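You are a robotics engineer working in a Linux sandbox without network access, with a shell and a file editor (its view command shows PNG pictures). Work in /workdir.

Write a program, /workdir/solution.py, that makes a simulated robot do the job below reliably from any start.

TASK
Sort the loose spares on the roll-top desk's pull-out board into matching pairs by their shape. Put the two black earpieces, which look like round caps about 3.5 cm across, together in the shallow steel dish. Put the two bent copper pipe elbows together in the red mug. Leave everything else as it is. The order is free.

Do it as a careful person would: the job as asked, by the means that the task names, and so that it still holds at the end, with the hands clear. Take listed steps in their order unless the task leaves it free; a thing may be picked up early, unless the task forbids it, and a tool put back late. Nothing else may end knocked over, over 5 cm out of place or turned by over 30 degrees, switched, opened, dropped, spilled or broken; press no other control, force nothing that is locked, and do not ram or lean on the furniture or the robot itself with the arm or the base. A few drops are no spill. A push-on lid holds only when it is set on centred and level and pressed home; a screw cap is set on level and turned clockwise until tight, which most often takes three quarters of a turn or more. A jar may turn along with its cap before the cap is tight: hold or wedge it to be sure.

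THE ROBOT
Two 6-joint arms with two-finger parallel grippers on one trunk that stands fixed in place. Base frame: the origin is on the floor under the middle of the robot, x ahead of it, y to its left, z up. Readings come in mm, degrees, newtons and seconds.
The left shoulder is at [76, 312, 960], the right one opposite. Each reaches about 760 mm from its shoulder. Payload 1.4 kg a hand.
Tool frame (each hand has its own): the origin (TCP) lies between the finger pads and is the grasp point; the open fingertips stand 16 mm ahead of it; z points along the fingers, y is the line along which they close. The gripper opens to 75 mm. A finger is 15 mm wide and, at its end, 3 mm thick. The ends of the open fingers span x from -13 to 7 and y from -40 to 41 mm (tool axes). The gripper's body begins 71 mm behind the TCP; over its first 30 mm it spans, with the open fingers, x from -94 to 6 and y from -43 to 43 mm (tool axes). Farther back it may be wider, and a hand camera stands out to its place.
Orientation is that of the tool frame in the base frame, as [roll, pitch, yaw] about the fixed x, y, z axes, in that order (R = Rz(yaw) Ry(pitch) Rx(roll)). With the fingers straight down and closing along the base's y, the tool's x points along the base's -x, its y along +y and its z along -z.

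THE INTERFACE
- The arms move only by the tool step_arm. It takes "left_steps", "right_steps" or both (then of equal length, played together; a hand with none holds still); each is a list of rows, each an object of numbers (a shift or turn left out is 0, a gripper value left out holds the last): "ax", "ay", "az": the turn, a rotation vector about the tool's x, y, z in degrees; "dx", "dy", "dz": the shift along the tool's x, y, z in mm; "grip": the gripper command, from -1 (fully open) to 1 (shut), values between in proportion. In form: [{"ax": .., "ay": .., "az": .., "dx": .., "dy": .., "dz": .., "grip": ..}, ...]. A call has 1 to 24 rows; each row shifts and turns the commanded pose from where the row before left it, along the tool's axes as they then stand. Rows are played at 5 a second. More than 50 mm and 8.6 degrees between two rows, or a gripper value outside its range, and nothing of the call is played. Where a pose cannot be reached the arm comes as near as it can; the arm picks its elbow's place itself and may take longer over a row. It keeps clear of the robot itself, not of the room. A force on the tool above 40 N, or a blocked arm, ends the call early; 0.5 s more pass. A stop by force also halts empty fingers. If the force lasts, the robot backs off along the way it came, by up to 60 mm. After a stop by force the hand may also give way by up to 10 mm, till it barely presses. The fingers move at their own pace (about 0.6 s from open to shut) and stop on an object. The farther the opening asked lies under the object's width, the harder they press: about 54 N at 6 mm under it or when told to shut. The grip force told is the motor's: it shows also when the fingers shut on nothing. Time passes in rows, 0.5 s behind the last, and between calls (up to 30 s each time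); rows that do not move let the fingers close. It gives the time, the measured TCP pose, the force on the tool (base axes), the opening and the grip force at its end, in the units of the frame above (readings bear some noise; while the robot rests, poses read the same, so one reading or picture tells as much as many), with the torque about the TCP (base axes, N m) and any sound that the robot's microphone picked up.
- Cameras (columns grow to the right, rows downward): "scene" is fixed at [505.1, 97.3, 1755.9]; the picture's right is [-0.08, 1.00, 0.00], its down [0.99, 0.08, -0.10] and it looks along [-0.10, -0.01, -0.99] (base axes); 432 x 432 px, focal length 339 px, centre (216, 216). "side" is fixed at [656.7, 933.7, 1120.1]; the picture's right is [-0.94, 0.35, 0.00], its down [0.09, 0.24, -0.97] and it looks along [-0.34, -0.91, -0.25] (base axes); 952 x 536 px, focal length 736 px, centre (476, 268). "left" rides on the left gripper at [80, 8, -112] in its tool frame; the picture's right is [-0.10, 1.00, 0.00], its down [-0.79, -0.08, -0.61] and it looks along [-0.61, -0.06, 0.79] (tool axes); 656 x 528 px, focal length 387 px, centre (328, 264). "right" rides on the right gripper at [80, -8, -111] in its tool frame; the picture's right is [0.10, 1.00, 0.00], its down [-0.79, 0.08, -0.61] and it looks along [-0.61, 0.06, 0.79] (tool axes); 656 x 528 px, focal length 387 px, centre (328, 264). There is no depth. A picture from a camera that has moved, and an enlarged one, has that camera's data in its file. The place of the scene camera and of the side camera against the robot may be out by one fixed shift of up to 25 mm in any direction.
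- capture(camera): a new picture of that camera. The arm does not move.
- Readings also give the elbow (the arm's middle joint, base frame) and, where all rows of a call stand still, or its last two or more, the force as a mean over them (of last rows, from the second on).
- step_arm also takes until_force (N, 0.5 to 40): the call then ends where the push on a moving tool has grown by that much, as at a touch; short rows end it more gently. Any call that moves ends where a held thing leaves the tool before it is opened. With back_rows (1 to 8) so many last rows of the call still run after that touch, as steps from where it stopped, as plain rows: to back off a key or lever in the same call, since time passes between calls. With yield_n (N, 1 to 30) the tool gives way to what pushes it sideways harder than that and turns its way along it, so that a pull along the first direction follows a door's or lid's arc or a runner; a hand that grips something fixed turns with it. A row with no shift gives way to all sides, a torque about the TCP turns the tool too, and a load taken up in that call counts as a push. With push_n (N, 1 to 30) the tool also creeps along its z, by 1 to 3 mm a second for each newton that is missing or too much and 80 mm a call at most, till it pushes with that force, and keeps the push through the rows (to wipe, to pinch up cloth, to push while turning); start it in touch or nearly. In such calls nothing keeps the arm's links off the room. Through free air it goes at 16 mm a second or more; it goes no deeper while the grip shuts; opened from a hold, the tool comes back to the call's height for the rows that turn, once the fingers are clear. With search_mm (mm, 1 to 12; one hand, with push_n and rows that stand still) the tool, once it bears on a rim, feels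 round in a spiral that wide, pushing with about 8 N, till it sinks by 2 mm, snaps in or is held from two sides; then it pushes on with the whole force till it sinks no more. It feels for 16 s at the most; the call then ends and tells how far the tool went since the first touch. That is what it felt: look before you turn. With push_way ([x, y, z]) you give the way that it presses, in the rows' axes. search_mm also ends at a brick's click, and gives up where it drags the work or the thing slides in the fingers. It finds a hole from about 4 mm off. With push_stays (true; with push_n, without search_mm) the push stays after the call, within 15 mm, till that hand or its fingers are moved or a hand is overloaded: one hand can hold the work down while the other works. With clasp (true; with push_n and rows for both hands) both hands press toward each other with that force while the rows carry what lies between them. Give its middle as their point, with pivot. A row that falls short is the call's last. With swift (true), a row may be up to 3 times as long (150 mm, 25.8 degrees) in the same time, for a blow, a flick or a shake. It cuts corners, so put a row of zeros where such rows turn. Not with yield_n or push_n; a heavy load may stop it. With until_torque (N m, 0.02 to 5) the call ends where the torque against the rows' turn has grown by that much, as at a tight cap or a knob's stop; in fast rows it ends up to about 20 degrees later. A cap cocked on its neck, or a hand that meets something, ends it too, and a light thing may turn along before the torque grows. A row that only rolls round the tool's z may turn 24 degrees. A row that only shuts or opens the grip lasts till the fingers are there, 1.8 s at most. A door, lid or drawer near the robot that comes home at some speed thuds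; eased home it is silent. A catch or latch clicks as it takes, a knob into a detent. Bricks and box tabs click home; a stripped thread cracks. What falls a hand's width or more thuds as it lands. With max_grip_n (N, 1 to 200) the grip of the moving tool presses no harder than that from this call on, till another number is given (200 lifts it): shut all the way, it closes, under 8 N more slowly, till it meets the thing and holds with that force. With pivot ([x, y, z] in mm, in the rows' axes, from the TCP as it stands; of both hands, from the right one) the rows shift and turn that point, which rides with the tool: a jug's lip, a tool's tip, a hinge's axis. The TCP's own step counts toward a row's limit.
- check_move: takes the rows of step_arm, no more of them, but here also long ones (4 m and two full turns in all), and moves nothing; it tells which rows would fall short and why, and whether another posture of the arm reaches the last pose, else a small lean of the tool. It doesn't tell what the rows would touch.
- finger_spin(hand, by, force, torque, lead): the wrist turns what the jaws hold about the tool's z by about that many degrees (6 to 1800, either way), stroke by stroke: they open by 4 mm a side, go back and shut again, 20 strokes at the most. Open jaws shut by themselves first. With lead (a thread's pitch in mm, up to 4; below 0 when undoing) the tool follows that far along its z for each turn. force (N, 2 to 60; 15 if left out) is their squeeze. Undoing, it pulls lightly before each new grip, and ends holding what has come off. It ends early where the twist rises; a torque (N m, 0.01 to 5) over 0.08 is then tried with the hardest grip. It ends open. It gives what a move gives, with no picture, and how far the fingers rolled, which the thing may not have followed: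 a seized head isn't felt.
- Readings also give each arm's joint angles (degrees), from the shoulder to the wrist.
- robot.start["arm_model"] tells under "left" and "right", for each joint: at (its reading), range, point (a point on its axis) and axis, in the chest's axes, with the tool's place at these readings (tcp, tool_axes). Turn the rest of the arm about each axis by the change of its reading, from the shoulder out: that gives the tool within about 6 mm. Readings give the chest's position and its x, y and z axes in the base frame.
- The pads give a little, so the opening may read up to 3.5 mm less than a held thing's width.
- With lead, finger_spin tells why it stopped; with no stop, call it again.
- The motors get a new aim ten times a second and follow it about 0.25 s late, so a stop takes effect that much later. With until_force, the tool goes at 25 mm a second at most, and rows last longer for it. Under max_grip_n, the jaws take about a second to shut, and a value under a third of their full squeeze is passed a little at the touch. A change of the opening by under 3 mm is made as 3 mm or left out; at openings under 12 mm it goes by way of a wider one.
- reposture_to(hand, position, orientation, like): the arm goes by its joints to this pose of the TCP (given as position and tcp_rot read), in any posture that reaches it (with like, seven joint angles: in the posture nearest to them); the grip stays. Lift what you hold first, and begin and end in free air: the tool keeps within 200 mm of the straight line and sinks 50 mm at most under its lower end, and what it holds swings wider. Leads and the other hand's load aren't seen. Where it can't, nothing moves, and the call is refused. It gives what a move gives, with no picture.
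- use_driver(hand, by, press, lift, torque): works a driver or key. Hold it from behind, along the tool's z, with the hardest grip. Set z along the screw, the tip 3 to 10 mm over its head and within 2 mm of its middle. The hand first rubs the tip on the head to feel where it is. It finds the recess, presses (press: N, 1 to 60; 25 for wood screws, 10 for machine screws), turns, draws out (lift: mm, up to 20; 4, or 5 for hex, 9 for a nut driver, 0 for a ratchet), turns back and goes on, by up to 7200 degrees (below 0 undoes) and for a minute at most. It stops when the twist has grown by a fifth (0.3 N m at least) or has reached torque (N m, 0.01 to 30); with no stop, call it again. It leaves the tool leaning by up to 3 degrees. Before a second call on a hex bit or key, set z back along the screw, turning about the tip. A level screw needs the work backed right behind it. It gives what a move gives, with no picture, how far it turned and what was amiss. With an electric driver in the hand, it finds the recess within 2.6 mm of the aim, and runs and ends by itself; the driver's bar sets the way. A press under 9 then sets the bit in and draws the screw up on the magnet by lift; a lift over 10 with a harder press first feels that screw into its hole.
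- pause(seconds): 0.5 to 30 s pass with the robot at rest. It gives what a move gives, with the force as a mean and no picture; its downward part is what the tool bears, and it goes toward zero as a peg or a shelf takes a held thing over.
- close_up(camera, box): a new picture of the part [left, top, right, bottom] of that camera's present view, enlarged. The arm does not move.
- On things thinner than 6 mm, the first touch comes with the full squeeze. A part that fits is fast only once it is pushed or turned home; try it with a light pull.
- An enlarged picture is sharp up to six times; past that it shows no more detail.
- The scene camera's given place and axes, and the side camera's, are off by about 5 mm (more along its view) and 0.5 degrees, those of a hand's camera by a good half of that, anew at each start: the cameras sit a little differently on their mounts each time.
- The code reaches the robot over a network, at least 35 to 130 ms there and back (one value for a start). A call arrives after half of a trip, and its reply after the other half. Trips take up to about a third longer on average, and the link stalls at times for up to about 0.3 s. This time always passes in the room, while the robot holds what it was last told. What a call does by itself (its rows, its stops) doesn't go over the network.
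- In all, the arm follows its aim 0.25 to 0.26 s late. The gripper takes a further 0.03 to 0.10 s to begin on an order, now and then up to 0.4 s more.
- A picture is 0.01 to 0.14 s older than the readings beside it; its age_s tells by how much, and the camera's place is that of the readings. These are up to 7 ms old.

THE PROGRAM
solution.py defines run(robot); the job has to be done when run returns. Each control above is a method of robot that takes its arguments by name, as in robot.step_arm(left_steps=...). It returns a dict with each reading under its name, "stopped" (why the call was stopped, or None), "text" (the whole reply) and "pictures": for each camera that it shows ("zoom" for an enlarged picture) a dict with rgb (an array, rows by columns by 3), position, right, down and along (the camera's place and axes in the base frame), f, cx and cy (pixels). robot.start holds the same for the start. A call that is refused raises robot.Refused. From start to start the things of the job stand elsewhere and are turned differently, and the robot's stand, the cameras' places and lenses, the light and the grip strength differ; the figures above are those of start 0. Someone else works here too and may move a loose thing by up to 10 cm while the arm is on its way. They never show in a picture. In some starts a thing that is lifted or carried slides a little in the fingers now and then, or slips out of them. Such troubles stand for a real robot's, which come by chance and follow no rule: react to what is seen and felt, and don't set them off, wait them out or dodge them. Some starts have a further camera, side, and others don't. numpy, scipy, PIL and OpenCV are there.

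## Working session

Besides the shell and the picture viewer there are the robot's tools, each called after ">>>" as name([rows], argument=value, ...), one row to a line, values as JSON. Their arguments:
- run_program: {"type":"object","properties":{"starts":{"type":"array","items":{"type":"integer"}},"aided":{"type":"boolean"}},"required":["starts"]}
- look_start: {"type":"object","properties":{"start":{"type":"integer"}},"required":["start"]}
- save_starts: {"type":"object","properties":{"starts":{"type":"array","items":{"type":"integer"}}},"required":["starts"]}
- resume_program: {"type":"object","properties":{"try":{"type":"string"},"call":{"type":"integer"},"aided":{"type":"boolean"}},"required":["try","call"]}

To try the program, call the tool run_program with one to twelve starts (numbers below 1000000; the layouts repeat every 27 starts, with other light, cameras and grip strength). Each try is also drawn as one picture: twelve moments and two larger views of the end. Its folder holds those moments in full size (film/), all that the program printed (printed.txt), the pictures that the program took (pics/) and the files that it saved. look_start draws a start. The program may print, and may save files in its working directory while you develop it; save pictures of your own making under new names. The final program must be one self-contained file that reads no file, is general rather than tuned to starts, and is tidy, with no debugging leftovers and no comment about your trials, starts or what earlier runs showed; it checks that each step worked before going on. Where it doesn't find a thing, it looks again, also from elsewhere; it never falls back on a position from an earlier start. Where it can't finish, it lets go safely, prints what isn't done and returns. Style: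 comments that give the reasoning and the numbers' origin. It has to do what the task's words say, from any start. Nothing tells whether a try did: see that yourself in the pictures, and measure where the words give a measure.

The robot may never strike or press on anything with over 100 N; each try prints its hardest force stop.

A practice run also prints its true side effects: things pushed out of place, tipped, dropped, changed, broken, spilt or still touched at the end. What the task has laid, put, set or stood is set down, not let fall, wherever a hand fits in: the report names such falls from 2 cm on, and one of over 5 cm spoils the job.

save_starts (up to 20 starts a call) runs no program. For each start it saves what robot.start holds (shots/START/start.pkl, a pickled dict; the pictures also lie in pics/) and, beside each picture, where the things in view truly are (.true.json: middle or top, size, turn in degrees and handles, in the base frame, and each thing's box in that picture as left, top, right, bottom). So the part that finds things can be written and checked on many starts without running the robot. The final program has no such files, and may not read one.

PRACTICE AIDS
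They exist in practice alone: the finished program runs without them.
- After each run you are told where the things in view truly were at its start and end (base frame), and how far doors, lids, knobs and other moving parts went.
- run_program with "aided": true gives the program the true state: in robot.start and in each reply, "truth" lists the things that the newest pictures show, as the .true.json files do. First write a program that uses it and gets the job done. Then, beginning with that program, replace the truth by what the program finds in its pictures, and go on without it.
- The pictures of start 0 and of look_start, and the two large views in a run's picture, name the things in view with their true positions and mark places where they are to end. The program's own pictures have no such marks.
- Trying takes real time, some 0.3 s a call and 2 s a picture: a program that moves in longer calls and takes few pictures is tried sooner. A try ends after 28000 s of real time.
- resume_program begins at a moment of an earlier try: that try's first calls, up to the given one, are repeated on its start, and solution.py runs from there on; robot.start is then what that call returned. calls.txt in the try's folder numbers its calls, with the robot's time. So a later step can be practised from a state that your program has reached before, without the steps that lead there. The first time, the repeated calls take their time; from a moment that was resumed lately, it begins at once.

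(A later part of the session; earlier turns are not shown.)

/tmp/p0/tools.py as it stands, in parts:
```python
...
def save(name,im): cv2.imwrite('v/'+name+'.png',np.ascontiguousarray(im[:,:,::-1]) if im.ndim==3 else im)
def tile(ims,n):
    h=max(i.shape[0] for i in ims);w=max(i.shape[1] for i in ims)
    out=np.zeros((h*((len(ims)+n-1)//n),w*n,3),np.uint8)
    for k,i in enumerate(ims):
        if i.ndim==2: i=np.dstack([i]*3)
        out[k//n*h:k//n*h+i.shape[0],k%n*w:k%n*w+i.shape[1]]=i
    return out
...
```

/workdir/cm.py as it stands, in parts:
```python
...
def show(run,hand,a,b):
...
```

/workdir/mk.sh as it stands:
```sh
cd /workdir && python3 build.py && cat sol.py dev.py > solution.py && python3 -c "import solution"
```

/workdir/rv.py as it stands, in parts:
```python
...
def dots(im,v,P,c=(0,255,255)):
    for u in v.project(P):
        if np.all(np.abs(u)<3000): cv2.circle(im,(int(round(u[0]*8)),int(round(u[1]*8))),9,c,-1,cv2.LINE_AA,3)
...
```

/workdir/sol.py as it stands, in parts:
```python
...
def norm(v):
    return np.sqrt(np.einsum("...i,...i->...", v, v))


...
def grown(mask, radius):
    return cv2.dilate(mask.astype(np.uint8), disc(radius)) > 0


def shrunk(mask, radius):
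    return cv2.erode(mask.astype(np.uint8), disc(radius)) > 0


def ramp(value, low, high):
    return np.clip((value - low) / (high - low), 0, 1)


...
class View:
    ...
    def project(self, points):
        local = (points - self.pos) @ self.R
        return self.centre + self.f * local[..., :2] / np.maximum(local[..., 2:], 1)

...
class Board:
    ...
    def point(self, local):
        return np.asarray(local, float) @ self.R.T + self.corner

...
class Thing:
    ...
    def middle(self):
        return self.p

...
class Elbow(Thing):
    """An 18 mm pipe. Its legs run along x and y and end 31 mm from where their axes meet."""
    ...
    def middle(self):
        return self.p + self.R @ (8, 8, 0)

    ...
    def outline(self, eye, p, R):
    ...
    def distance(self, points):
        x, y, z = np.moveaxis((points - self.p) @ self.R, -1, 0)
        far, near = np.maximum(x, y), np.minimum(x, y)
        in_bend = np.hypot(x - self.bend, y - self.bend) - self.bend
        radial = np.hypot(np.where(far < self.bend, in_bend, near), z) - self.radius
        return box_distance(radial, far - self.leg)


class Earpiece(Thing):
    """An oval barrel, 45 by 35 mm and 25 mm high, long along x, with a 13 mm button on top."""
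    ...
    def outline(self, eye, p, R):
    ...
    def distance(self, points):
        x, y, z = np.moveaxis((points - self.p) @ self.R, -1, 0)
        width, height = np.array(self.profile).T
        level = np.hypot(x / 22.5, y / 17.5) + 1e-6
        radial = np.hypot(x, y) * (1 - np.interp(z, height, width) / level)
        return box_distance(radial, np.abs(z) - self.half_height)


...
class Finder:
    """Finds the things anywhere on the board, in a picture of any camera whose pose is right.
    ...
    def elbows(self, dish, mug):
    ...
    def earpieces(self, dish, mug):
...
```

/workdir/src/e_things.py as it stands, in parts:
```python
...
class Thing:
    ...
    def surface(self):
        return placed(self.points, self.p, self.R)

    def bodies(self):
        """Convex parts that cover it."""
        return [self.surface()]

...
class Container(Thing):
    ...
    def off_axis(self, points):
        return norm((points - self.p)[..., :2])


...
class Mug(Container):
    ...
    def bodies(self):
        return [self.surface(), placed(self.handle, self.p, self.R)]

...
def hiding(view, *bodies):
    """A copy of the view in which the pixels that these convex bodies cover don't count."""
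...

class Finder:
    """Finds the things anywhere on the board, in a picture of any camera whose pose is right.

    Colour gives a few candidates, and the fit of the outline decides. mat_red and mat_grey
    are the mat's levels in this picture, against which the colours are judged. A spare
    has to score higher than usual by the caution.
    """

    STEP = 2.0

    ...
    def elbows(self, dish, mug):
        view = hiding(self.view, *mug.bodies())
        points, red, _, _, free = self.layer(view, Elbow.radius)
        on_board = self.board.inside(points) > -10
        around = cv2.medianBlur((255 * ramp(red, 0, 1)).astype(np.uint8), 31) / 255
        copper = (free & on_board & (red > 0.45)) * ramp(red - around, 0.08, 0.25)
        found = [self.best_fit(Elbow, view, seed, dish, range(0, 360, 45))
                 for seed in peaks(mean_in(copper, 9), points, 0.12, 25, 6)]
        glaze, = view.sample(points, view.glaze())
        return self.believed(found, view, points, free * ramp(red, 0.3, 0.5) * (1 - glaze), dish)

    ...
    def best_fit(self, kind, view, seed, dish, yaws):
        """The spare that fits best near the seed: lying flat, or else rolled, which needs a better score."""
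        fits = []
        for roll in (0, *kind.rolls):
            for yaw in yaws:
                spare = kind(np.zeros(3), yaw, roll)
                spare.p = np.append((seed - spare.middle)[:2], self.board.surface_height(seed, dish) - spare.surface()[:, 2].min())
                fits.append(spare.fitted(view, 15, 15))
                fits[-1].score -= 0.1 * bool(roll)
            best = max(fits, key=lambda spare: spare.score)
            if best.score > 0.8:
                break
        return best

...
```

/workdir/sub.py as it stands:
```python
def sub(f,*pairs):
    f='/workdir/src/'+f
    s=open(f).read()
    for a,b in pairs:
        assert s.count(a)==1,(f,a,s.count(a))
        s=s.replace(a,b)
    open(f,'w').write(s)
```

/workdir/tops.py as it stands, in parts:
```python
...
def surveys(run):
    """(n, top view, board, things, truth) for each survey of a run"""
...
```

```bash
cd /workdir && cat tops.py ns.py sl.py rv.py ft5.py mkset.py; ls runs | tail -5; ls runs/015* | head -30
```

```text
from rv import *
import os
def surveys(run):
    """(n, top view, board, things, truth) for each survey of a run"""
    st,L=load(run);C=calls(L);mat=None
    for e in L:
        if e[0]=='scene':
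            n0=e[1]['n'];n=max(i for i in range(1,n0+1) if C[i][0]=='close_up');Z=[View(dec(list(C[i][2]['pictures'].values())[0])) for i in range(n-6,n+1)]
            b=mk('Board',e[1]['board'])
            if mat is None:
                class Rb:
                    def capture(s,**k): return {'pictures':{'scene':dec(C[n-7][2]['pictures']['scene'])}}
                mat=find_mat(Rb())
            yield n,joined(Z,mat+(-20,-10,0)),b,[mk(*t) for t in e[1]['things']],C[n-6][2].get('truth')
def crop(top,p,r=70):
    u=top.project(p).round().astype(int);k=int(r/0.55)
    im=np.pad(np.clip(top.rgb,0,255).astype(np.uint8),((k,k),(k,k),(0,0)))
    return im[u[1]:u[1]+2*k,u[0]:u[0]+2*k].copy()
if __name__=='__main__':
    ims=[]
    for s in (0,1,2,3,4,5,6,8,10,20,24,26):
        mug=None;k=0
        for n,top,b,T,tr in surveys(f'012_start{s}'):
            m=[t for t in T if isinstance(t,Mug)];mug=m[0] if m else mug
            ne=sum(isinstance(t,Earpiece) and t.p[2]-b.z>24 for t in T)
            if ne==1 and not k:
                k=1;im=crop(top,mug.p);cv2.putText(im,f'{s}:{n} {bool(m)}',(3,18),0,0.6,(255,255,0),2);ims.append(im);break
    save('a',tile(ims,6))
"""short summary of runs: python3 ns.py 011"""
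import glob,sys,re
for d in sorted(glob.glob(f'runs/{sys.argv[1]}_*'),key=lambda d:int(d.split('start')[1])):
    try: L=open(d+'/notes.txt').read().splitlines()
    except: continue
    out=[];low=[]
    for l in L:
        w=l.split()
        if len(w)<2: continue
        if w[1]=='grasp': k=3 if w[2]=='earpiece' else 4; out.append('| %s%s G%s'%(w[2][:2],w[k][0].upper(),w[k+1][:-1]))
        elif w[1]=='miss': out.append('m'+w[2][:-1])
        elif w[1]=='width': out.append('w%.0f'%float(w[2]))
        elif w[1]=='release': out.append('R'+w[2][:-1])
        elif w[1]=='put': out.append('PUTBACK')
        elif w[1]=='OVER': out.append(w[0]+'<'+' '.join(w[2:])[:60]+'>')
        elif w[1]=='CRASH': out.append('CRASH '+L[-3][:100])
        elif w[1]=='REPORT': out.append(' '.join(w[2:]))
        elif w[1]=='survey': out.append('c'+w[-2])
        elif w[1]=='END': out.append('%ss'%w[3])
    print(d.split('start')[1],' '.join(out))
"""where dropped things ended: python3 sl.py 015"""
from tops import *
import re
for d in sorted(glob.glob(f'runs/{sys.argv[1]}_*'),key=lambda d:int(d.split('start')[1])):
    run=d[5:];st,L=load(run);C=calls(L)
    for l in open(d+'/notes.txt'):
        m=re.match(r'\[(\d+)\] INJECT',l)
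        if not m: continue
        n=int(m[1]);e=C[n+1];h='left' if 'left_steps' in e[1] else 'right';k=[x[1] for x in L if x[0]=='look' and x[1]['n']<=n][-1];name=k['load'][0]
        nx=[i for i in range(n,len(C)) if C[i][0]=='capture' and C[i][1]['camera']=='scene']
        if not nx: continue
        tr=C[nx[0]][2]['truth'];pv=C[[i for i in range(1,n) if C[i][0]=='capture' and C[i][1]['camera']=='scene'][-1]][2]['truth']
        di=[t for t in tr if 'dish' in t['name']][0]['centre']
        new=[t for t in tr if t['name']==name and all(norm(np.array(t['centre'])-u['centre'])>4 for u in pv)]
        rows=e[1][h+'_steps'];sp=norm(np.array([rows[-3][a] for a in('dx','dy','dz')]))*5
        print(run[9:],n,name[:3],'z %.0f v %.0f'%(e[2][h+'_position'][2]-735,sp),[((np.array(t['centre'])-(*di[:2],735)).astype(int).tolist(),t['tilt']) for t in new])
"""python3 rv.py RUN call call ... : hand pictures with the model drawn in"""
from tools import *
import sol as S,sys
from sol import *
def load(run):
    st,L=pickle.load(open(glob.glob(f'runs/{run}*/log.pkl')[0] if '_' not in run else f'runs/{run}/log.pkl','rb'))
    return st,L
def dec(p): return {**p,'rgb':cv2.imdecode(p['rgb'],1)}
def calls(L): return [None]+[e for e in L if e[2] is not None]
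def mk(name,d):
    c=getattr(S,name);t=c.__new__(c);t.__dict__.update(d);return t
def scene_at(L,n):
    sc=[e[1] for e in L if e[0]=='scene' and e[1]['n']<=n]
    if sc: return [mk(*t) for t in sc[-1]['things']],mk('Board',sc[-1]['board'])
    C=calls(L); k=max(i for i in range(1,n+1) if C[i][0]=='close_up')
    Z=[View(dec(list(C[i][2]['pictures'].values())[0])) for i in range(k-6,k+1)]
    m,c=find_mat(Z[0]); top=joined(Z,m+(-20,-10,0)); b=Board(top,m)
    F=Finder(b,top,b.mat_red,b.mat_grey); d=F.dish(); g=F.mug(); T=[d,g]+F.elbows(d,g)+F.earpieces(d,g)
    return T+F.clutter(T),b
def view_at(L,n):
    k=[e[1] for e in L if e[0]=='look' and e[1]['n']==n][0]
    v=View(dec(calls(L)[n][2]['pictures'][k['hand']])); v.pos,v.R=k['pos'],k['R']
    return hiding(v,*[placed(h,*k['pose']) for h in hand_hulls(k['opening'])]),k
def dots(im,v,P,c=(0,255,255)):
    for u in v.project(P):
        if np.all(np.abs(u)<3000): cv2.circle(im,(int(round(u[0]*8)),int(round(u[1]*8))),9,c,-1,cv2.LINE_AA,3)
def drawn(L,n):
    v,k=view_at(L,n); im=(255*(v.rgb/255.)**0.8).astype(np.uint8).copy(); T,b=scene_at(L,n); p,R=k['pose']
    for t in T:
        if isinstance(t,Clutter): dots(im,v,t.surface(),(255,0,255))
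        else: dots(im,v,t.outline(v.pos,t.p[None],t.R[None])[0][0])
    dots(im,v,Fingers(p,R,k['opening']).outline(None,p[None],R[None])[0][0],(255,255,0))
    if k['load']:
        t=(Elbow if 'elbow' in k['load'][0] else Earpiece)(p+R@k['load'][1]);t.R=R@k['load'][2]
        dots(im,v,t.outline(v.pos,t.p[None],t.R[None])[0][0],(0,255,0))
    cv2.putText(im,str(n),(5,25),0,0.9,(255,255,0),2)
    return im[:470,30:630]
if __name__=='__main__':
    st,L=load(sys.argv[1]); save('a',tile([drawn(L,int(n)) for n in sys.argv[2:]],3))
"""recall per top picture"""
from ft import *
from ft3 import snap
from multiprocessing import Pool
sol.Elbow.sure_score=sol.Earpiece.sure_score=0.15
def top(nm):
  R=[];off={}
  for d,v,b in items(nm):
    F=Finder(b,v,b.mat_red,b.mat_grey);di=F.dish();g=F.mug();tr=d['truth']
    if not g: continue
    o=off.setdefault(d['run'],di.p-[x for x in tr if 'dish' in x['name']][0]['centre'])
    C=F.elbows(di,g)+F.earpieces(di,g);used=[]
    cen=lambda t:(t.p+t.R@[10.5,10.5,0] if isinstance(t,Elbow) else t.p)-o
    for x in tr:
        if x['name'] in('copper elbow','earpiece') and g.off_axis(np.array(x['centre'])+o)>45:
            c=[t for t in C if t.name==x['name'] and norm((cen(t)-x['centre'])[:2])<7]
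            t=c[0] if c else None
            R.append(('T',x['name']+'*'*int(di.off_axis(np.array(x['centre'])+o)<70),t.score if t else 0,d['run'][9:]+':%d r%d'%(d['n'],t.roll if t else -1),snap(v,t or Earpiece(np.array(x['centre'])+o))))
            if t: used.append(t)
    for t in C:
        if all(norm(t.middle-u.middle)>20 for u in used): R.append(('F',t.name+'*'*int(di.off_axis(t.p)<70),t.score,d['run'][9:]+':%d r%d'%(d['n'],t.roll),snap(v,t)))
  return R
if __name__=='__main__':
    with Pool(2) as P: R=sum(P.map(top,sys.argv[1:],1),[])
    ims=[]
    for nm in('copper elbow','earpiece','earpiece*'):
        T=sorted([r for r in R if r[:2]==('T',nm)],key=lambda r:r[2]);F=sorted([r for r in R if r[:2]==('F',nm)],key=lambda r:-r[2])
        print(nm,len(T),[('%.2f'%r[2],r[3]) for r in T[:10]],np.percentile([r[2] for r in T],[10,50]).round(2).tolist(),'\n   false',[('%.2f'%r[2],r[3]) for r in F[:5]])
        ims+=[r[4] for r in T[:5]+F[:5]]
    save('a',tile(ims,10))
from tops import *
out=[]
for run in sorted(glob.glob('runs/%s_*'%sys.argv[1])):
    run=run[5:]
    for n,top,b,T,tr in surveys(run):
        if n>260: continue
        out.append(dict(run=run,n=n,pic=dict(rgb=np.clip(top.rgb,0,255).astype(np.float16),position=top.pos,right=top.R[:,0],down=top.R[:,1],along=top.R[:,2],f=top.f,cx=top.centre[0]+.5,cy=top.centre[1]+.5),free=top.free.astype(bool),board=dict(vars(b)),truth=tr))
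pickle.dump(out,open('/tmp/set_%s.pkl'%sys.argv[1],'wb'));print(len(out));print(out[0]['truth'][:2])
015_start22
015_start26
015_start4
015_start6
015_start8
runs/015_start0:
calls.txt
film
film.png
log.pkl
notes.txt
pics
printed.txt
solution.py

runs/015_start11:
calls.txt
film
film.png
log.pkl
notes.txt
pics
printed.txt
solution.py

runs/015_start14:
calls.txt
film
film.png
log.pkl
notes.txt
pics
printed.txt
solution.py
```

```bash
cd /workdir && python3 ns.py 015 | cut -c1-900; cat ft.py | head -40; ls /tmp/set_*
```

```text
0 c4 | coL G0.0 m2.0 w17 R1.4 [30]<the copper elbow slipped out> c4 | coL G0.0 m4.5 w17 R0.9 [57]<the copper elbow slipped out> c5 | coR G2.0 m2.9 w17 R0.3 m0.7 c554 | eaL G0.7 m3.0 w34 R0.0 [120]<the earpiece slipped out> c560 | eaL G4.3 m2.4 w45 R0.0 [143]<the earpiece has slid in the fingers> [144]<the earpiece slipped out> c559 | eaL G0.0 [156]<the earpiece is not where it was> c561 | eaL G0.0 m1.5 w35 R0.0 m2.0 c559 | eaL G2.7 m3.6 w34 R0.0 m0.7 c558 ['one copper elbow is seen neither in the red mug nor on the board'] 2034s
2 c0 | coL G0.0 m1.1 w17 R1.4 m1.9 c766 | coR G0.5 m2.4 w17 R0.5 [63]<the copper elbow slipped out> c764 | coR G0.7 m1.9 w17 R0.5 [91]<the copper elbow slipped out> c765 | eaL G1.4 m2.3 w34 R0.0 [118]<the earpiece slipped out> c764 | eaL G3.0 m1.9 w34 R0.0 [141]<the earpiece slipped out> c767 | eaL G4.5 m1.9 w45 R0.1 m6.5 c765 ['one copper elbow is seen neither in the red mug nor on the board'] 1800s
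4 c4 | coL G0.1 m2.0 w17 R2.1 [28]<the copper elbow slipped out> c5 | coL G0.8 m2.7 w17 R1.8 [56]<the copper elbow slipped out> c5 | coL G0.0 m1.2 w17 R2.1 m2.2 c422 | coR G0.9 m1.9 w17 R0.9 m1.4 c741 | eaL G3.1 m2.1 w34 R0.0 [143]<the earpiece slipped out> c740 | eaL G5.2 m2.0 w35 R0.0 [167]<the earpiece slipped out> c738 | eaL G0.7 m1.8 w36 R0.0 m0.4 c741 | eaL G2.1 m2.8 w34 R0.0 m1.6 c741 [] 1690s
6 c9 | coL G0.0 m0.8 w17 R1.1 [30]<the copper elbow slipped out> c8 | coL G0.0 m2.0 w17 R1.2 [53]<the copper elbow slipped out> c8 | coL G0.0 m1.9 w17 R1.3 m2.0 c634 | coR G0.6 m1.3 w17 R3.1 m2.2 c776 | eaL G1.1 m3.3 w34 R0.0 [142]<the earpiece slipped out> c781 | eaL G3.7 m2.1 w36 R0.0 [166]<the earpiece slipped out> c781 | eaL G4.2 m1.5 w44 R0.0 m1.2 c777 | eaL G0.4 m2.4 w32 R0.0 m0.5 c783 [] 1769s
8 c0 | coL G0.0 m2.0 w17 R1.3 m2.1 c751 | coL G1.1 [47]<the copper elbow is not where it was> c749 | coR G0.8 m2.2 w18 R2.4 [77]<the copper elbow slipped out> c747 | coR G0.6 m3.5 w17 R0.6 [103]<the copper elbow slipped out> c750 | coR G0.8 m3.3 w18 R0.5 m1.6 c1132 | eaL G0.7 m2.1 w35 R0.0 [159]<the earpiece slipped out> c1133 | eaL G1.1 m7.0 w37 R0.0 [188]<the earpiece slipped out> c1132 | eaL G4.3 m1.5 w34 R0.0 m1.9 c1131 ['one earpiece is seen neither in the steel dish nor on the board'] 2003s
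11 c10 | coL G0.0 m1.7 w17 R1.6 [29]<the copper elbow slipped out> c9 | coL G0.0 m1.2 w17 R1.4 [50]<the copper elbow slipped out> c9 | coR G0.4 m2.0 w17 R2.7 m1.7 c675 | coL G9.3 [96]<the copper elbow is not where it was> c672 | coL G8.7 m2.1 w17 R2.7 m2.4 c1022 | eaL G0.4 m1.5 w34 R0.0 [146]<the earpiece slipped out> c1025 | eaL G3.6 m1.9 w33 R0.0 [169]<the earpiece slipped out> c1023 [] 1274s
14 c0 | coL G0.0 m3.0 w17 R0.9 [33]<the copper elbow slipped out> c0 | coR G1.0 m1.5 w17 R0.7 m1.2 c729 | eaL G2.5 m5.7 w34 R0.0 [91]<the earpiece slipped out> c730 | eaL G4.1 m2.6 w32 R0.0 [119]<the earpiece slipped out> c731 | eaL G0.4 m9.5 [167]<the fingers did not get down to the earpiece> c725 | coL G3.5 m14.5 [191]<the fingers did not get down to the copper elbow> c727 | coL G10.3 m10.5 [215]<the fingers did not get down to the copper elbow> c729 | eaL G2.9 m17.8 [261]<the fingers did not get down to the earpiece> c733 | eaR G3.7 m6.8 w36 R0.0 [309]<the earpiece slipped out> c737 | coL G0.0 m6.2 w17 R1.1 [335]<the copper elbow slipped out> c741 | eaL G0.6 m2.4 w33 R0.1 m1.1 c746 [409]<the robot refused: row 3 steps farther than a row can; nothi> c742 ['one copper elbow is seen neither in the red mug nor on the board'] 3794s
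15 c0 | coL G0.1 m1.4 w17 R1.9 [26]<the copper elbow slipped out> c0 | coL G0.0 m2.3 w17 R1.5 [49]<the copper elbow slipped out> c0 | coR G1.0 m2.3 w17 R2.8 m1.6 c743 | eaL G0.7 m1.3 w34 R0.0 [102]<the earpiece slipped out> c747 | eaL G4.5 m1.0 w45 R0.0 [126]<the earpiece slipped out> c748 | eaL G1.0 m1.9 w35 R0.0 m1.2 c746 | eaL G3.1 m2.1 w34 R0.0 m0.9 c744 ['one copper elbow is seen neither in the red mug nor on the board'] 1918s
16 c3 | coL G0.0 m1.5 w17 R1.9 [29]<the copper elbow slipped out> c5 | coR G0.4 m1.2 w17 R2.7 [53]<the copper elbow slipped out> c5 | coR G0.3 m0.4 w17 R2.5 m1.7 c705 | eaL G1.2 m1.9 w34 R0.0 [107]<the earpiece has slid in the fingers> [108]<the earpiece slipped out> c705 | eaL G3.0 m2.2 w34 R0.0 [131]<the earpiece slipped out> c707 | eaL G6.4 m1.9 w42 R0.0 m0.6 c707 ['one copper elbow is seen neither in the red mug nor on the board'] 1809s
20 c0 | coL G0.2 m0.9 w17 R2.7 [31]<the copper elbow slipped out> c0 | coR G0.9 m2.3 w17 R3.6 [60]<the copper elbow slipped out> c0 | coL G0.8 m18.8 [82]<the fingers did not get down to the copper elbow> c0 | coR G0.8 m1.9 w18 R3.4 m1.3 c715 | coR G9.5 m4.5 w18 R4.3 m1.4 c1006 | eaL G2.8 m3.2 w34 R0.0 [169]<the earpiece has slid in the fingers> [170]<the earpiece slipped out> c1001 | eaL G4.5 m1.9 w34 R0.0 [193]<the earpiece has slid in the fingers> [194]<the earpiece slipped out> c1000 | eaL G8.9 m1.9 w36 R1.0 m2.3 c991 [] 1629s
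22 c6 | coL G0.0 m0.5 w17 R1.6 [28]<the copper elbow slipped out> c6 | coL G0.1 m2.0 w17 R1.0 [49]<the copper elbow slipped out> c6 | coR G2.6 m3.9 w17 R0.5 m0.7 c181 | eaL G1.2 m2.1 w35 R0.0 [108]<the earpiece slipped out> c179 | eaL G3.2 m2.3 w35 R0.0 [131]<the earpiece slipped out> c180 | eaL G5.1 m1.9 w43 R0.0 m1.3 c179 | eaL G0.6 m2.3 w35 R0.0 m1.5 c181 ['one copper elbow is seen neither in the red mug nor on the board'] 1822s
26 c0 | coL G0.5 m1.4 w17 R2.9 m1.6 c738 | coR G1.6 [50]<the copper elbow is not where it was> c739 | coR G0.9 m1.9 w17 R1.0 [71]<the copper elbow slipped out> c738 | eaL G6.9 m6.1 w32 R0.0 [102]<the earpiece slipped out> c735 | eaL G6.5 m4.0 w34 R0.0 [131]<the earpiece slipped out> c734 | eaL G1.7 m6.0 w34 R0.1 m0.5 c732 ['one copper elbow is seen neither in the red mug nor on the board', 'one earpiece is seen neither in the steel dish nor on the board'] 1558s
from rv import *
import sol
np.set_printoptions(precision=2,suppress=True,linewidth=200)
def items(*names):
    for nm in names:
        for d in pickle.load(open(f'/tmp/set_{nm}.pkl','rb')):
            v=View({**d['pic'],'rgb':d['pic']['rgb'].astype(np.float32)});v.free=d['free'].astype(np.float32);yield d,v,mk('Board',d['board'])
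def feats(t,v,mr,mg):
    P=placed(t.axis[1:-1],t.p,t.R);al=placed(t.along[1:-1],0*t.p,t.R);side=unit(np.cross(al,P-v.pos))
    Q=P[None]+np.array([-6.5,-4,0,4,6.5])[:,None,None]*side
    r,y,g=v.sample(Q,v.red,v.yellow,v.grey)
    return np.array([*np.percentile(r-mr,[15,50]),np.median(y),np.median(g)-mg,np.median(g.max(0)-g.min(0))])
if __name__=='__main__':
  sol.distinct.__defaults__=None;od=sol.distinct;sol.distinct=lambda t,l,a:od(t,0.3,a)
  R=[];E=[];M=[]
  for d,v,b in items('011','012'):
    F=Finder(b,v,b.mat_red,b.mat_grey);di=F.dish();g=F.mug();M.append((g.score if g else 0,di.score if di else 0))
    if not g: print('NO MUG',d['run'],d['n']);continue
    tr=d['truth']
    for t in F.elbows(di,g):
        c=t.p+t.R@[10.5,10.5,0];ok=any(norm((c-x['centre'])[:2])<32 for x in tr if x['name']=='copper elbow')
        R.append((ok,t.score,*feats(t,v,b.mat_red,b.mat_grey),*b.local(t.p)[:2],int(d['run'][9:])))
    for t in F.earpieces(di,g):
        ok=any(norm((t.p-x['centre'])[:2])<28 for x in tr if x['name']=='earpiece');E.append((ok,t.score,*b.local(t.p)[:2],int(d['run'][9:])))
  R=np.array(R);E=np.array(E);print('mug,dish min',np.min(M,0))
  print('true',len(R[R[:,0]>0]));print(np.percentile(R[R[:,0]>0][:,1:7],[0,10,50,100],axis=0))
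  Fa=R[R[:,0]==0];Fa=Fa[np.argsort(-Fa[:,1])];print('false',len(Fa));print(Fa[:14,1:])
  print('ear true min',np.sort(E[E[:,0]>0][:,1])[:5]);Fa=E[E[:,0]==0];print(Fa[np.argsort(-Fa[:,1])][:8,1:])
/tmp/set_011.pkl
/tmp/set_012.pkl
/tmp/set_013.pkl
/tmp/set_014.pkl
```

```bash
cd /workdir && cat > u1.py <<'E'
from tops import *
ims=[]
for s,nm in ((0,'copper elbow'),(16,'copper elbow'),(15,'copper elbow'),(8,'earpiece')):
    S_=list(surveys(f'015_start{s}'));n,top,b,T,tr=S_[-1]
    di=[t for t in T if isinstance(t,Dish)][0];g=[t for t in T if isinstance(t,Mug)][0]
    o=di.p-[x for x in tr if 'dish' in x['name']][0]['centre']
    F=Finder(b,top,b.mat_red,b.mat_grey)
    sol_s=(Elbow.sure_score,Earpiece.sure_score)
    print(s,n,[(x['name'],np.round(np.array(x['centre'])+o-(0,0,b.z)).tolist(),x['tilt']) for x in tr if x['name']==nm])
    Elbow.sure_score=Earpiece.sure_score=0.05
    C=F.elbows(di,g) if nm[0]=='c' else F.earpieces(di,g)
    print('   ',[(t.middle.round().tolist(),t.roll,round(t.score,2),round(float(di.distance(t.p)),1)) for t in C])
    Elbow.sure_score,Earpiece.sure_score=sol_s
    im=np.clip(top.rgb,0,255).astype(np.uint8).copy()
    for t in C[:3]: dots(im,top,t.outline(top.pos,t.p[None],t.R[None])[0][0])
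    u=top.project(di.p).round().astype(int);im=np.pad(im,((250,250),(250,250),(0,0)))[u[1]:u[1]+500,u[0]:u[0]+500]
    ims.append(im)
save('a',tile(ims,2))
E
python3 u1.py
```

```text
0 223 [('copper elbow', [463.0, 101.0, 44.0], 90), ('copper elbow', [460.0, -100.0, 39.0], 3)]
    [([467.0, 104.0, 764.0], 90, 0.44, 10.8), ([663.0, 256.0, 759.0], 135, 0.34, 192.0), ([605.0, 246.0, 753.0], 0, 0.33, 150.2), ([400.0, 251.0, 761.0], 90, 0.33, 165.8), ([398.0, -92.0, 761.0], 90, np.float64(0.28), 99.9), ([590.0, 259.0, 753.0], 0, 0.27, 175.8)]
16 167 [('copper elbow', [474.0, -107.0, 43.0], 90), ('copper elbow', [495.0, -167.0, 38.0], 3)]
    [([672.0, 221.0, 753.0], 0, 0.47, 212.4), ([610.0, 193.0, 753.0], 0, 0.37, 150.2), ([404.0, 194.0, 761.0], 90, 0.31, 164.6), ([595.0, 206.0, 753.0], 0, 0.29, 176.2), ([652.0, 205.0, 753.0], 0, np.float32(0.25), 197.8), ([492.0, -120.0, 756.0], 0, np.float64(0.16), 32.6)]
15 192 [('copper elbow', [445.0, 62.0, 30.0], 0), ('copper elbow', [501.0, -106.0, 39.0], 3)]
    [([448.0, 65.0, 770.0], 0, np.float32(0.39), 11.5), ([623.0, 244.0, 770.0], 0, 0.37, 147.1), ([419.0, 242.0, 778.0], 90, 0.32, 156.4), ([673.0, 252.0, 778.0], 90, 0.31, 180.1), ([616.0, 275.0, 770.0], 0, np.float32(0.14), 182.4)]
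8 223 [('earpiece', [551.0, 54.0, 50.0], 0), ('earpiece', [585.0, 154.0, 43.0], 62)]
    [([551.0, 54.0, 779.0], 0, 0.88, 40.9), ([556.0, 50.0, 779.0], 180, 0.58, 34.5), ([585.0, 158.0, 765.0], 0, np.float32(0.48), 22.5), ([586.0, 199.0, 765.0], 0, np.float32(0.28), 59.9)]
```

View /workdir/v/a.png

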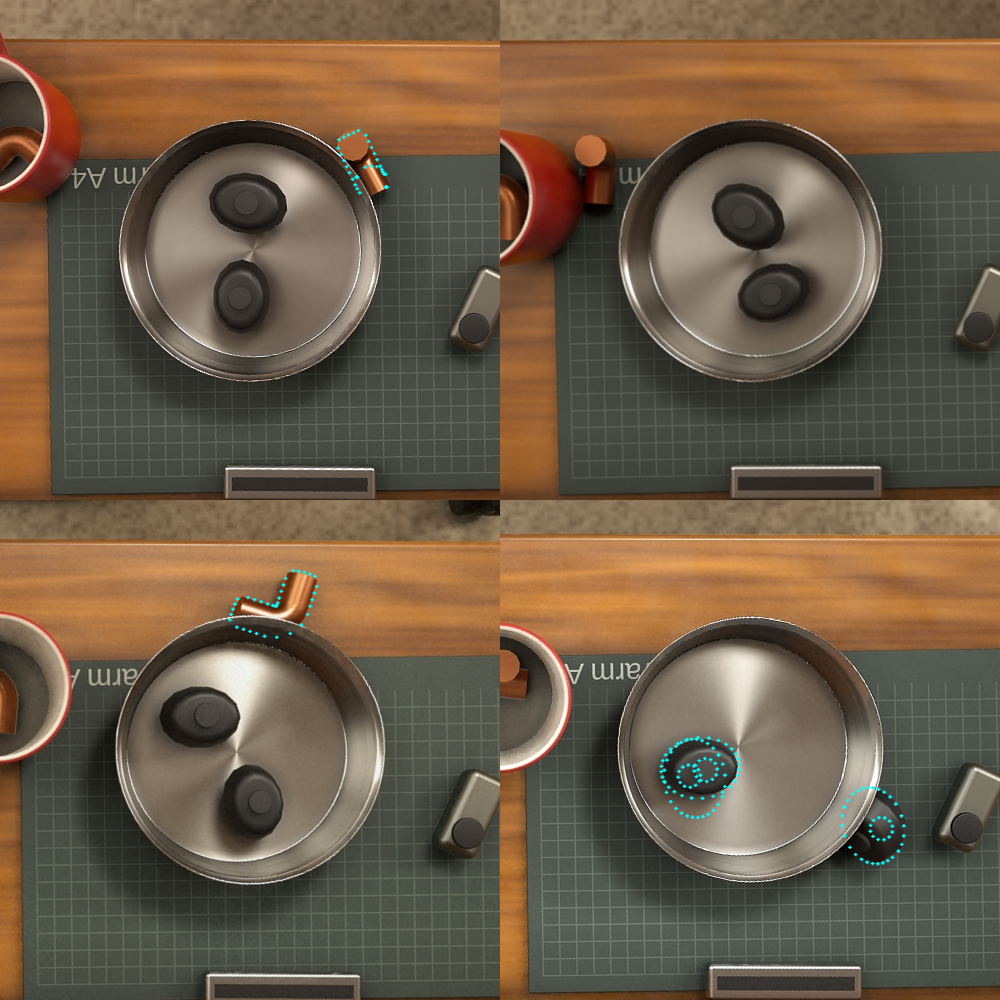

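```bash
cd /workdir && sed -n '/^\[119\] OVER/,/^\[310\]/p' runs/015_start14/notes.txt | grep -v "reg \|load" | cut -c1-260 | head -70
```

```text
[119] OVER the earpiece slipped out
[128] survey steel d [569.  31. 782.] 0.98 red mug [ 498. -113.  833.] 0.89 earpiec [549.  52. 766.] 0.74 5 copper 731 1
[130] around [('earpiece', array([549.,  52., 766.]), 0.7391297506008829), ('earpiece', array([565., 117., 753.]), 0.7649383565144879)]
[132] around [('earpiece', array([549.,  52., 766.]), 0.7391297506008829), ('earpiece', array([565., 117., 753.]), 0.7649383565144879)]
[134] around [('earpiece', array([549.,  52., 766.]), 0.7391297506008829), ('earpiece', array([565., 117., 753.]), 0.7649383565144879)]
[136] around [('earpiece', array([549.,  52., 766.]), 0.7391297506008829), ('earpiece', array([565., 117., 753.]), 0.7649383565144879)]
[138] around [('earpiece', array([549.,  52., 766.]), 0.7391297506008829), ('earpiece', array([565., 117., 753.]), 0.7649383565144879)]
[142] around [('earpiece', array([549.,  52., 766.]), 0.7391297506008829), ('earpiece', array([565., 117., 753.]), 0.7649383565144879)]
[144] around [('earpiece', array([549.,  52., 766.]), 0.7391297506008829), ('earpiece', array([565., 117., 753.]), 0.7649383565144879)]
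[147] around [('earpiece', array([549.,  52., 766.]), 0.7391297506008829), ('earpiece', array([565., 117., 753.]), 0.7649383565144879)]
[150] around [('earpiece', array([549.,  52., 766.]), 0.7391297506008829), ('earpiece', array([565., 117., 753.]), 0.7649383565144879)]
[152] around [('earpiece', array([549.,  52., 766.]), 0.7391297506008829), ('earpiece', array([565., 117., 753.]), 0.7649383565144879)]
[154] grasp earpiece left 0.49 7.23 [  0.8  -0.6   6.3  -5.6 -14.2  -0.2   7.5   0.7  24. ]
[157] check steel dish 0.95 [0.  0.6 0. ] 0.00
[157] check earpiece 0.77 [-0.5  0.5 -0.2] -1.20
[158] mid 1.47
[159] check earpiece 0.80 [-1.6 -1.1 -0.1] -0.40
[165] miss 9.54 [ 2.6 -1.9  7.5]
[167] OVER the fingers did not get down to the earpiece
[175] survey steel d [569.  30. 782.] 0.98 red mug [ 498. -113.  833.] 0.90 earpiec [549.  52. 766.] 0.74 5 copper 725 1
[177] around [('earpiece', array([549.,  52., 766.]), 0.7370748126187495), ('copper elbow', array([539.,  99., 749.]), 0.7654658395573883), ('earpiece', array([563., 117., 753.]), 0.7791766718828252)]
[178] grasp copper elbow left 3.50 6.79 [ 2.2 -0.5  4.6 -0.6 -7.2 -0.9  3.7  0.3 20.6]
[181] check steel dish 0.96 [-2.1  0.3  1.5] 0.00
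[181] check copper elbow 0.94 [2.  0.8 0.3] 3.00
[182] mid 2.23
[183] check copper elbow 0.99 [ 0.1  0.1 -0.1] 0.80
[189] miss 14.58 [ 1.3 -2.1 12.8]
[191] OVER the fingers did not get down to the copper elbow
[199] survey steel d [570.  30. 782.] 0.97 red mug [ 498. -113.  833.] 0.90 earpiec [531.  56. 766.] 0.73 5 copper 727 1
[201] around [('earpiece', array([531.,  56., 766.]), 0.7323378456546926), ('copper elbow', array([540.,  99., 749.]), 0.830198669599162), ('earpiece', array([561., 117., 753.]), np.float64(0.7573349390426005))]
[202] grasp copper elbow left 10.35 3.12 [  0.    0.1  20.   -0.  -43.9  -5.7  10.6   0.3  18.5]
[205] check steel dish 0.71 [-1.5  2.4  0.3] 0.00
[205] check copper elbow 0.89 [0.1 0.1 0.3] 0.80
[206] mid 0.51
[207] check copper elbow 0.90 [-0.1 -0.   0.1] 0.80
[213] miss 10.57 [ 2.2 -3.4  8.2]
[215] OVER the fingers did not get down to the copper elbow
[223] survey steel d [571.  29. 782.] 0.97 red mug [ 499. -114.  833.] 0.89 earpiec [548.  46. 766.] 0.73 5 copper 729 1
[225] around [('earpiece', array([548.,  46., 766.]), 0.728129877852542)]
[227] around [('earpiece', array([548.,  46., 766.]), 0.728129877852542)]
[229] around [('earpiece', array([548.,  46., 766.]), 0.728129877852542), ('earpiece', array([570., 114., 753.]), 0.7205762576311827)]
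[231] around [('earpiece', array([548.,  46., 766.]), 0.728129877852542), ('earpiece', array([570., 114., 753.]), 0.7205762576311827)]
[233] around [('earpiece', array([548.,  46., 766.]), 0.728129877852542), ('earpiece', array([570., 114., 753.]), 0.7205762576311827)]
[237] around [('earpiece', array([548.,  46., 766.]), 0.728129877852542), ('earpiece', array([570., 114., 753.]), 0.7205762576311827)]
[239] around [('earpiece', array([548.,  46., 766.]), 0.728129877852542), ('earpiece', array([570., 114., 753.]), 0.7205762576311827)]
[241] around [('earpiece', array([548.,  46., 766.]), 0.728129877852542), ('earpiece', array([570., 114., 753.]), 0.7205762576311827)]
[243] around [('earpiece', array([548.,  46., 766.]), 0.728129877852542), ('earpiece', array([570., 114., 753.]), 0.7205762576311827)]
[245] around [('earpiece', array([548.,  46., 766.]), 0.728129877852542), ('earpiece', array([570., 114., 753.]), 0.7205762576311827)]
[247] grasp earpiece left 2.90 7.18 [  0.1  -0.5  13.9   2.1 -41.8  -0.8   8.1   0.8  24. ]
[250] check steel dish 0.88 [-0.3 -0.3  0. ] 0.00
[250] check earpiece 0.87 [1.2 1.  0.2] 0.80
[252] mid 1.30
[253] check earpiece 0.89 [ 1.9 -0.6  1.1] -0.40
[259] miss 17.84 [ 8.  -5.9 13.3]
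[261] OVER the fingers did not get down to the earpiece
[269] survey steel d [572.  29. 782.] 0.97 red mug [ 500. -114.  833.] 0.89 earpiec [534.  55. 766.] 0.74 5 copper 733 1
[271] around [('earpiece', array([534.,  55., 766.]), 0.7411403580475598), ('earpiece', array([566., 114., 753.]), np.float64(0.6813773968055363))]
[273] around [('earpiece', array([534.,  55., 766.]), 0.7411403580475598), ('earpiece', array([566., 114., 753.]), np.float64(0.6813773968055363))]
[275] around [('earpiece', array([534.,  55., 766.]), 0.7411403580475598), ('earpiece', array([566., 114., 753.]), np.float64(0.6813773968055363))]
[277] around [('earpiece', array([534.,  55., 766.]), 0.7411403580475598), ('earpiece', array([566., 114., 753.]), np.float64(0.6813773968055363))]
[279] around [('earpiece', array([534.,  55., 766.]), 0.7411403580475598), ('earpiece', array([566., 114., 753.]), np.float64(0.6813773968055363))]
[283] around [('earpiece', array([534.,  55., 766.]), 0.7411403580475598), ('earpiece', array([566., 114., 753.]), np.float64(0.6813773968055363))]
[285] around [('earpiece', array([534.,  55., 766.]), 0.7411403580475598), ('earpiece', array([566., 114., 753.]), np.float64(0.6813773968055363))]
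[287] around [('earpiece', array([534.,  55., 766.]), 0.7411403580475598), ('earpiece', array([566., 114., 753.]), np.float64(0.6813773968055363))]
[289] around [('earpiece', array([534.,  55., 766.]), 0.7411403580475598), ('earpiece', array([566., 114., 753.]), np.float64(0.6813773968055363))]
[291] around [('earpiece', array([534.,  55., 766.]), 0.7411403580475598), ('earpiece', array([566., 114., 753.]), np.float64(0.6813773968055363))]
[293] grasp earpiece right 3.75 6.82 [  0.5  -0.9  -6.8 -10.4 -52.2  -3.2   8.3   0.1  23.9]
[296] check steel dish 0.85 [-1.4  0.3 -0.6] 0.00
[296] check earpiece 0.73 [ 1.6 -0.5  1. ] -0.80
[297] mid 0.64
```

```bash
cd /workdir && cat > u2.py <<'E'
from tops import *
ims=[]
for n,top,b,T,tr in surveys(sys.argv[1]):
    if not int(sys.argv[2])<=n<=int(sys.argv[3]): continue
    di=[t for t in T if isinstance(t,Dish)][0]
    o=di.p-[x for x in tr if 'dish' in x['name']][0]['centre']
    print(n,[(x['name'][:3],np.round(np.array(x['centre'])+o-(0,0,b.z)).tolist(),x['tilt']) for x in tr if x['name'] in('earpiece','copper elbow')])
    im=np.clip(top.rgb,0,255).astype(np.uint8).copy()
    for t in T:
        if isinstance(t,(Elbow,Earpiece)): dots(im,top,t.outline(top.pos,t.p[None],t.R[None])[0][0])
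    u=top.project(di.p).round().astype(int);im=np.pad(im,((200,200),(250,250),(0,0)))[u[1]:u[1]+400,u[0]:u[0]+500].copy()
    cv2.putText(im,str(n),(5,25),0,0.9,(255,255,0),2)
    ims.append(im)
save('a',tile(ims,3))
E
python3 u2.py 015_start14 120 300
```

```text
128 [('ear', [567.0, 119.0, 36.0], 0), ('ear', [535.0, 60.0, 56.0], 70), ('cop', [528.0, 106.0, 33.0], 0), ('cop', [504.0, -112.0, 39.0], 3)]
175 [('ear', [566.0, 118.0, 36.0], 0), ('ear', [535.0, 59.0, 56.0], 70), ('cop', [527.0, 105.0, 33.0], 0), ('cop', [503.0, -113.0, 39.0], 3)]
199 [('ear', [568.0, 119.0, 36.0], 0), ('ear', [533.0, 54.0, 56.0], 70), ('cop', [528.0, 106.0, 33.0], 0), ('cop', [504.0, -112.0, 39.0], 3)]
223 [('ear', [571.0, 114.0, 36.0], 0), ('ear', [534.0, 52.0, 56.0], 70), ('cop', [531.0, 103.0, 33.0], 0), ('cop', [505.0, -114.0, 39.0], 3)]
269 [('ear', [571.0, 114.0, 36.0], 0), ('ear', [535.0, 52.0, 56.0], 70), ('cop', [531.0, 103.0, 33.0], 0), ('cop', [504.0, -114.0, 39.0], 3)]
```

View /workdir/v/a.png

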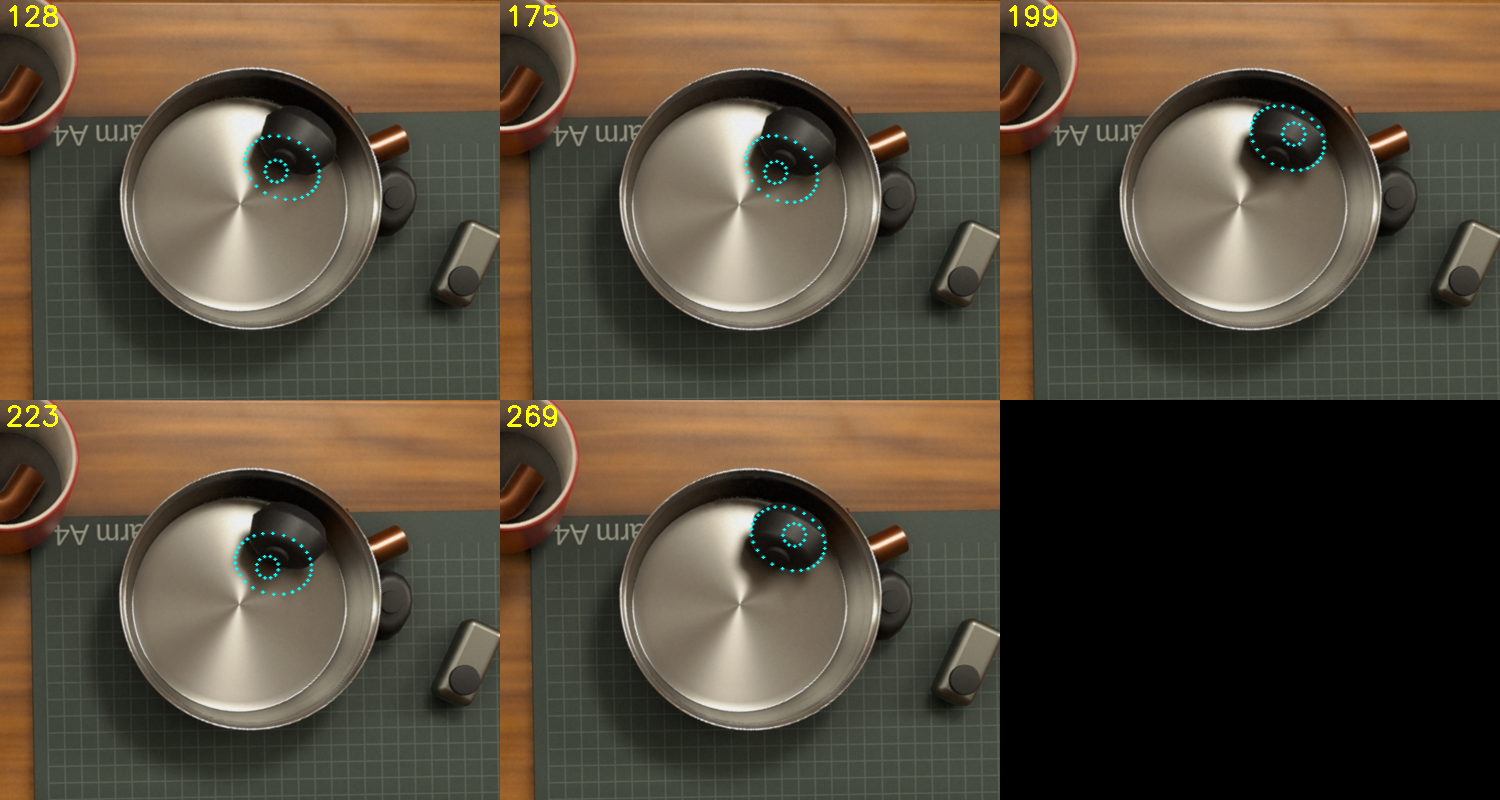

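```bash
cd /workdir && cp -r src /tmp/src_bak15 && python3 - <<'E'
from sub import sub
sub('e_things.py',
('''class Finder:
''','''def behind(view, container, point):
    """A copy of the view without the part of the container that stands before the point."""
    nearer = container.surface()[norm(container.surface() - view.pos) < norm(point - view.pos)]
    return hiding(view, nearer) if len(nearer) and container.off_axis(point) > container.sighted_radius else view


def what_is_new(view, earlier):
    """A copy of a picture from above that counts only within 8 mm of what the earlier one did not show."""
    new = (np.abs(view.red - earlier.red) / 0.15 + np.abs(view.grey - earlier.grey) / 0.4 > 1) & (earlier.free > 0)
    view = copy.copy(view)
    view.free = view.free * grown(shrunk(new, 3), 16)
    return view


class Finder:
'''),
('''        around = cv2.medianBlur((255 * ramp(red, 0, 1)).astype(np.uint8), 31) / 255
''','''        around = cv2.medianBlur((255 * ramp(np.where(free, red, 0), 0, 1)).astype(np.uint8), 31) / 255
'''),
('''        fits = []
        for roll''','''        view, fits = behind(view, dish, seed), []
        for roll'''),
)
E
sh mk.sh; cat > u1.py <<'E'
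from tops import *
ims=[]
for s,nm,k in ((0,'copper elbow',-1),(16,'copper elbow',-1),(15,'copper elbow',-1),(8,'earpiece',-1),(14,'copper elbow',4),(14,'earpiece',4)):
    S_=list(surveys(f'015_start{s}'));n,top,b,T,tr=S_[k]
    first=hiding(S_[0][1],*[x for t in S_[0][3] for x in t.bodies()])
    di=[t for t in T if isinstance(t,Dish)][0];g=[t for t in T if isinstance(t,Mug)][0]
    o=di.p-[x for x in tr if 'dish' in x['name']][0]['centre']
    new=what_is_new(top,first)
    print(s,n,[(x['name'],np.round(np.array(x['centre'])+o-(0,0,b.z)).tolist(),x['tilt']) for x in tr if x['name']==nm])
    for v in (top,new):
        F=Finder(b,v,b.mat_red,b.mat_grey,-0.5)
        C=F.elbows(di,g) if nm[0]=='c' else F.earpieces(di,g)
        print('   ',[(t.middle.round().tolist(),t.roll,round(float(t.score),2),round(float(di.distance(t.p)),1)) for t in C[:4]])
    im=(np.clip(top.rgb,0,255)*(0.6+0.4*new.free[...,None])).astype(np.uint8).copy()
    for t in C[:3]: dots(im,top,t.outline(top.pos,t.p[None],t.R[None])[0][0])
    u=top.project(di.p).round().astype(int);im=np.pad(im,((250,250),(250,250),(0,0)))[u[1]:u[1]+500,u[0]:u[0]+500]
    ims.append(im)
save('a',tile(ims,3))
E
python3 u1.py
```

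```text
0 223 [('copper elbow', [463.0, 101.0, 44.0], 90), ('copper elbow', [460.0, -100.0, 39.0], 3)]
    [([464.0, 95.0, 756.0], 0, 0.52, 16.4), ([663.0, 256.0, 759.0], 135, 0.34, 192.0), ([400.0, 251.0, 761.0], 90, 0.33, 165.8), ([458.0, -22.0, 753.0], 0, 0.31, 16.6)]
    [([458.0, 109.0, 753.0], 0, 0.45, 17.8), ([664.0, 173.0, 764.0], 90, 0.18, 127.3)]
16 167 [('copper elbow', [474.0, -107.0, 43.0], 90), ('copper elbow', [495.0, -167.0, 38.0], 3)]
    [([672.0, 221.0, 753.0], 0, 0.47, 212.4), ([610.0, 193.0, 753.0], 0, 0.37, 150.2), ([404.0, 194.0, 761.0], 90, 0.31, 164.6), ([595.0, 206.0, 753.0], 0, 0.29, 176.2)]
    [([470.0, -116.0, 753.0], 0, 0.5, 39.0), ([668.0, 127.0, 764.0], 90, 0.25, 142.2)]
15 192 [('copper elbow', [445.0, 62.0, 30.0], 0), ('copper elbow', [501.0, -106.0, 39.0], 3)]
    [([448.0, 65.0, 770.0], 0, 0.52, 11.3), ([419.0, 242.0, 778.0], 90, 0.32, 156.4), ([673.0, 252.0, 778.0], 90, 0.31, 180.1), ([475.0, -170.0, 778.0], 90, 0.25, 146.9)]
    [([448.0, 65.0, 770.0], 0, 0.5, 11.6), ([681.0, 157.0, 781.0], 90, 0.38, 115.7)]
8 223 [('earpiece', [551.0, 54.0, 50.0], 0), ('earpiece', [585.0, 154.0, 43.0], 62)]
    [([551.0, 54.0, 779.0], 0, 0.88, 40.9), ([585.0, 156.0, 765.0], 180, 0.67, 21.0), ([556.0, 50.0, 779.0], 180, 0.58, 34.5), ([586.0, 199.0, 765.0], 0, 0.28, 59.9)]
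    [([585.0, 156.0, 765.0], 180, 0.6, 21.0)]
14 128 [('copper elbow', [528.0, 106.0, 33.0], 0), ('copper elbow', [504.0, -112.0, 39.0], 3)]
    [([530.0, 104.0, 749.0], 0, 0.33, 6.0), ([699.0, 236.0, 754.0], 90, 0.11, 182.8)]
    [([719.0, 160.0, 754.0], 90, 0.47, 124.7), ([718.0, 159.0, 757.0], 90, 0.47, 123.1), ([719.0, 158.0, 754.0], 90, 0.47, 123.1), ([529.0, 104.0, 749.0], 0, 0.18, 6.1)]
14 128 [('earpiece', [567.0, 119.0, 36.0], 0), ('earpiece', [535.0, 60.0, 56.0], 70)]
    [([549.0, 52.0, 766.0], 180, 0.74, 38.5), ([535.0, 106.0, 766.0], 0, 0.49, 9.2)]
    [([567.0, 116.0, 753.0], 180, 0.42, 15.6)]
```

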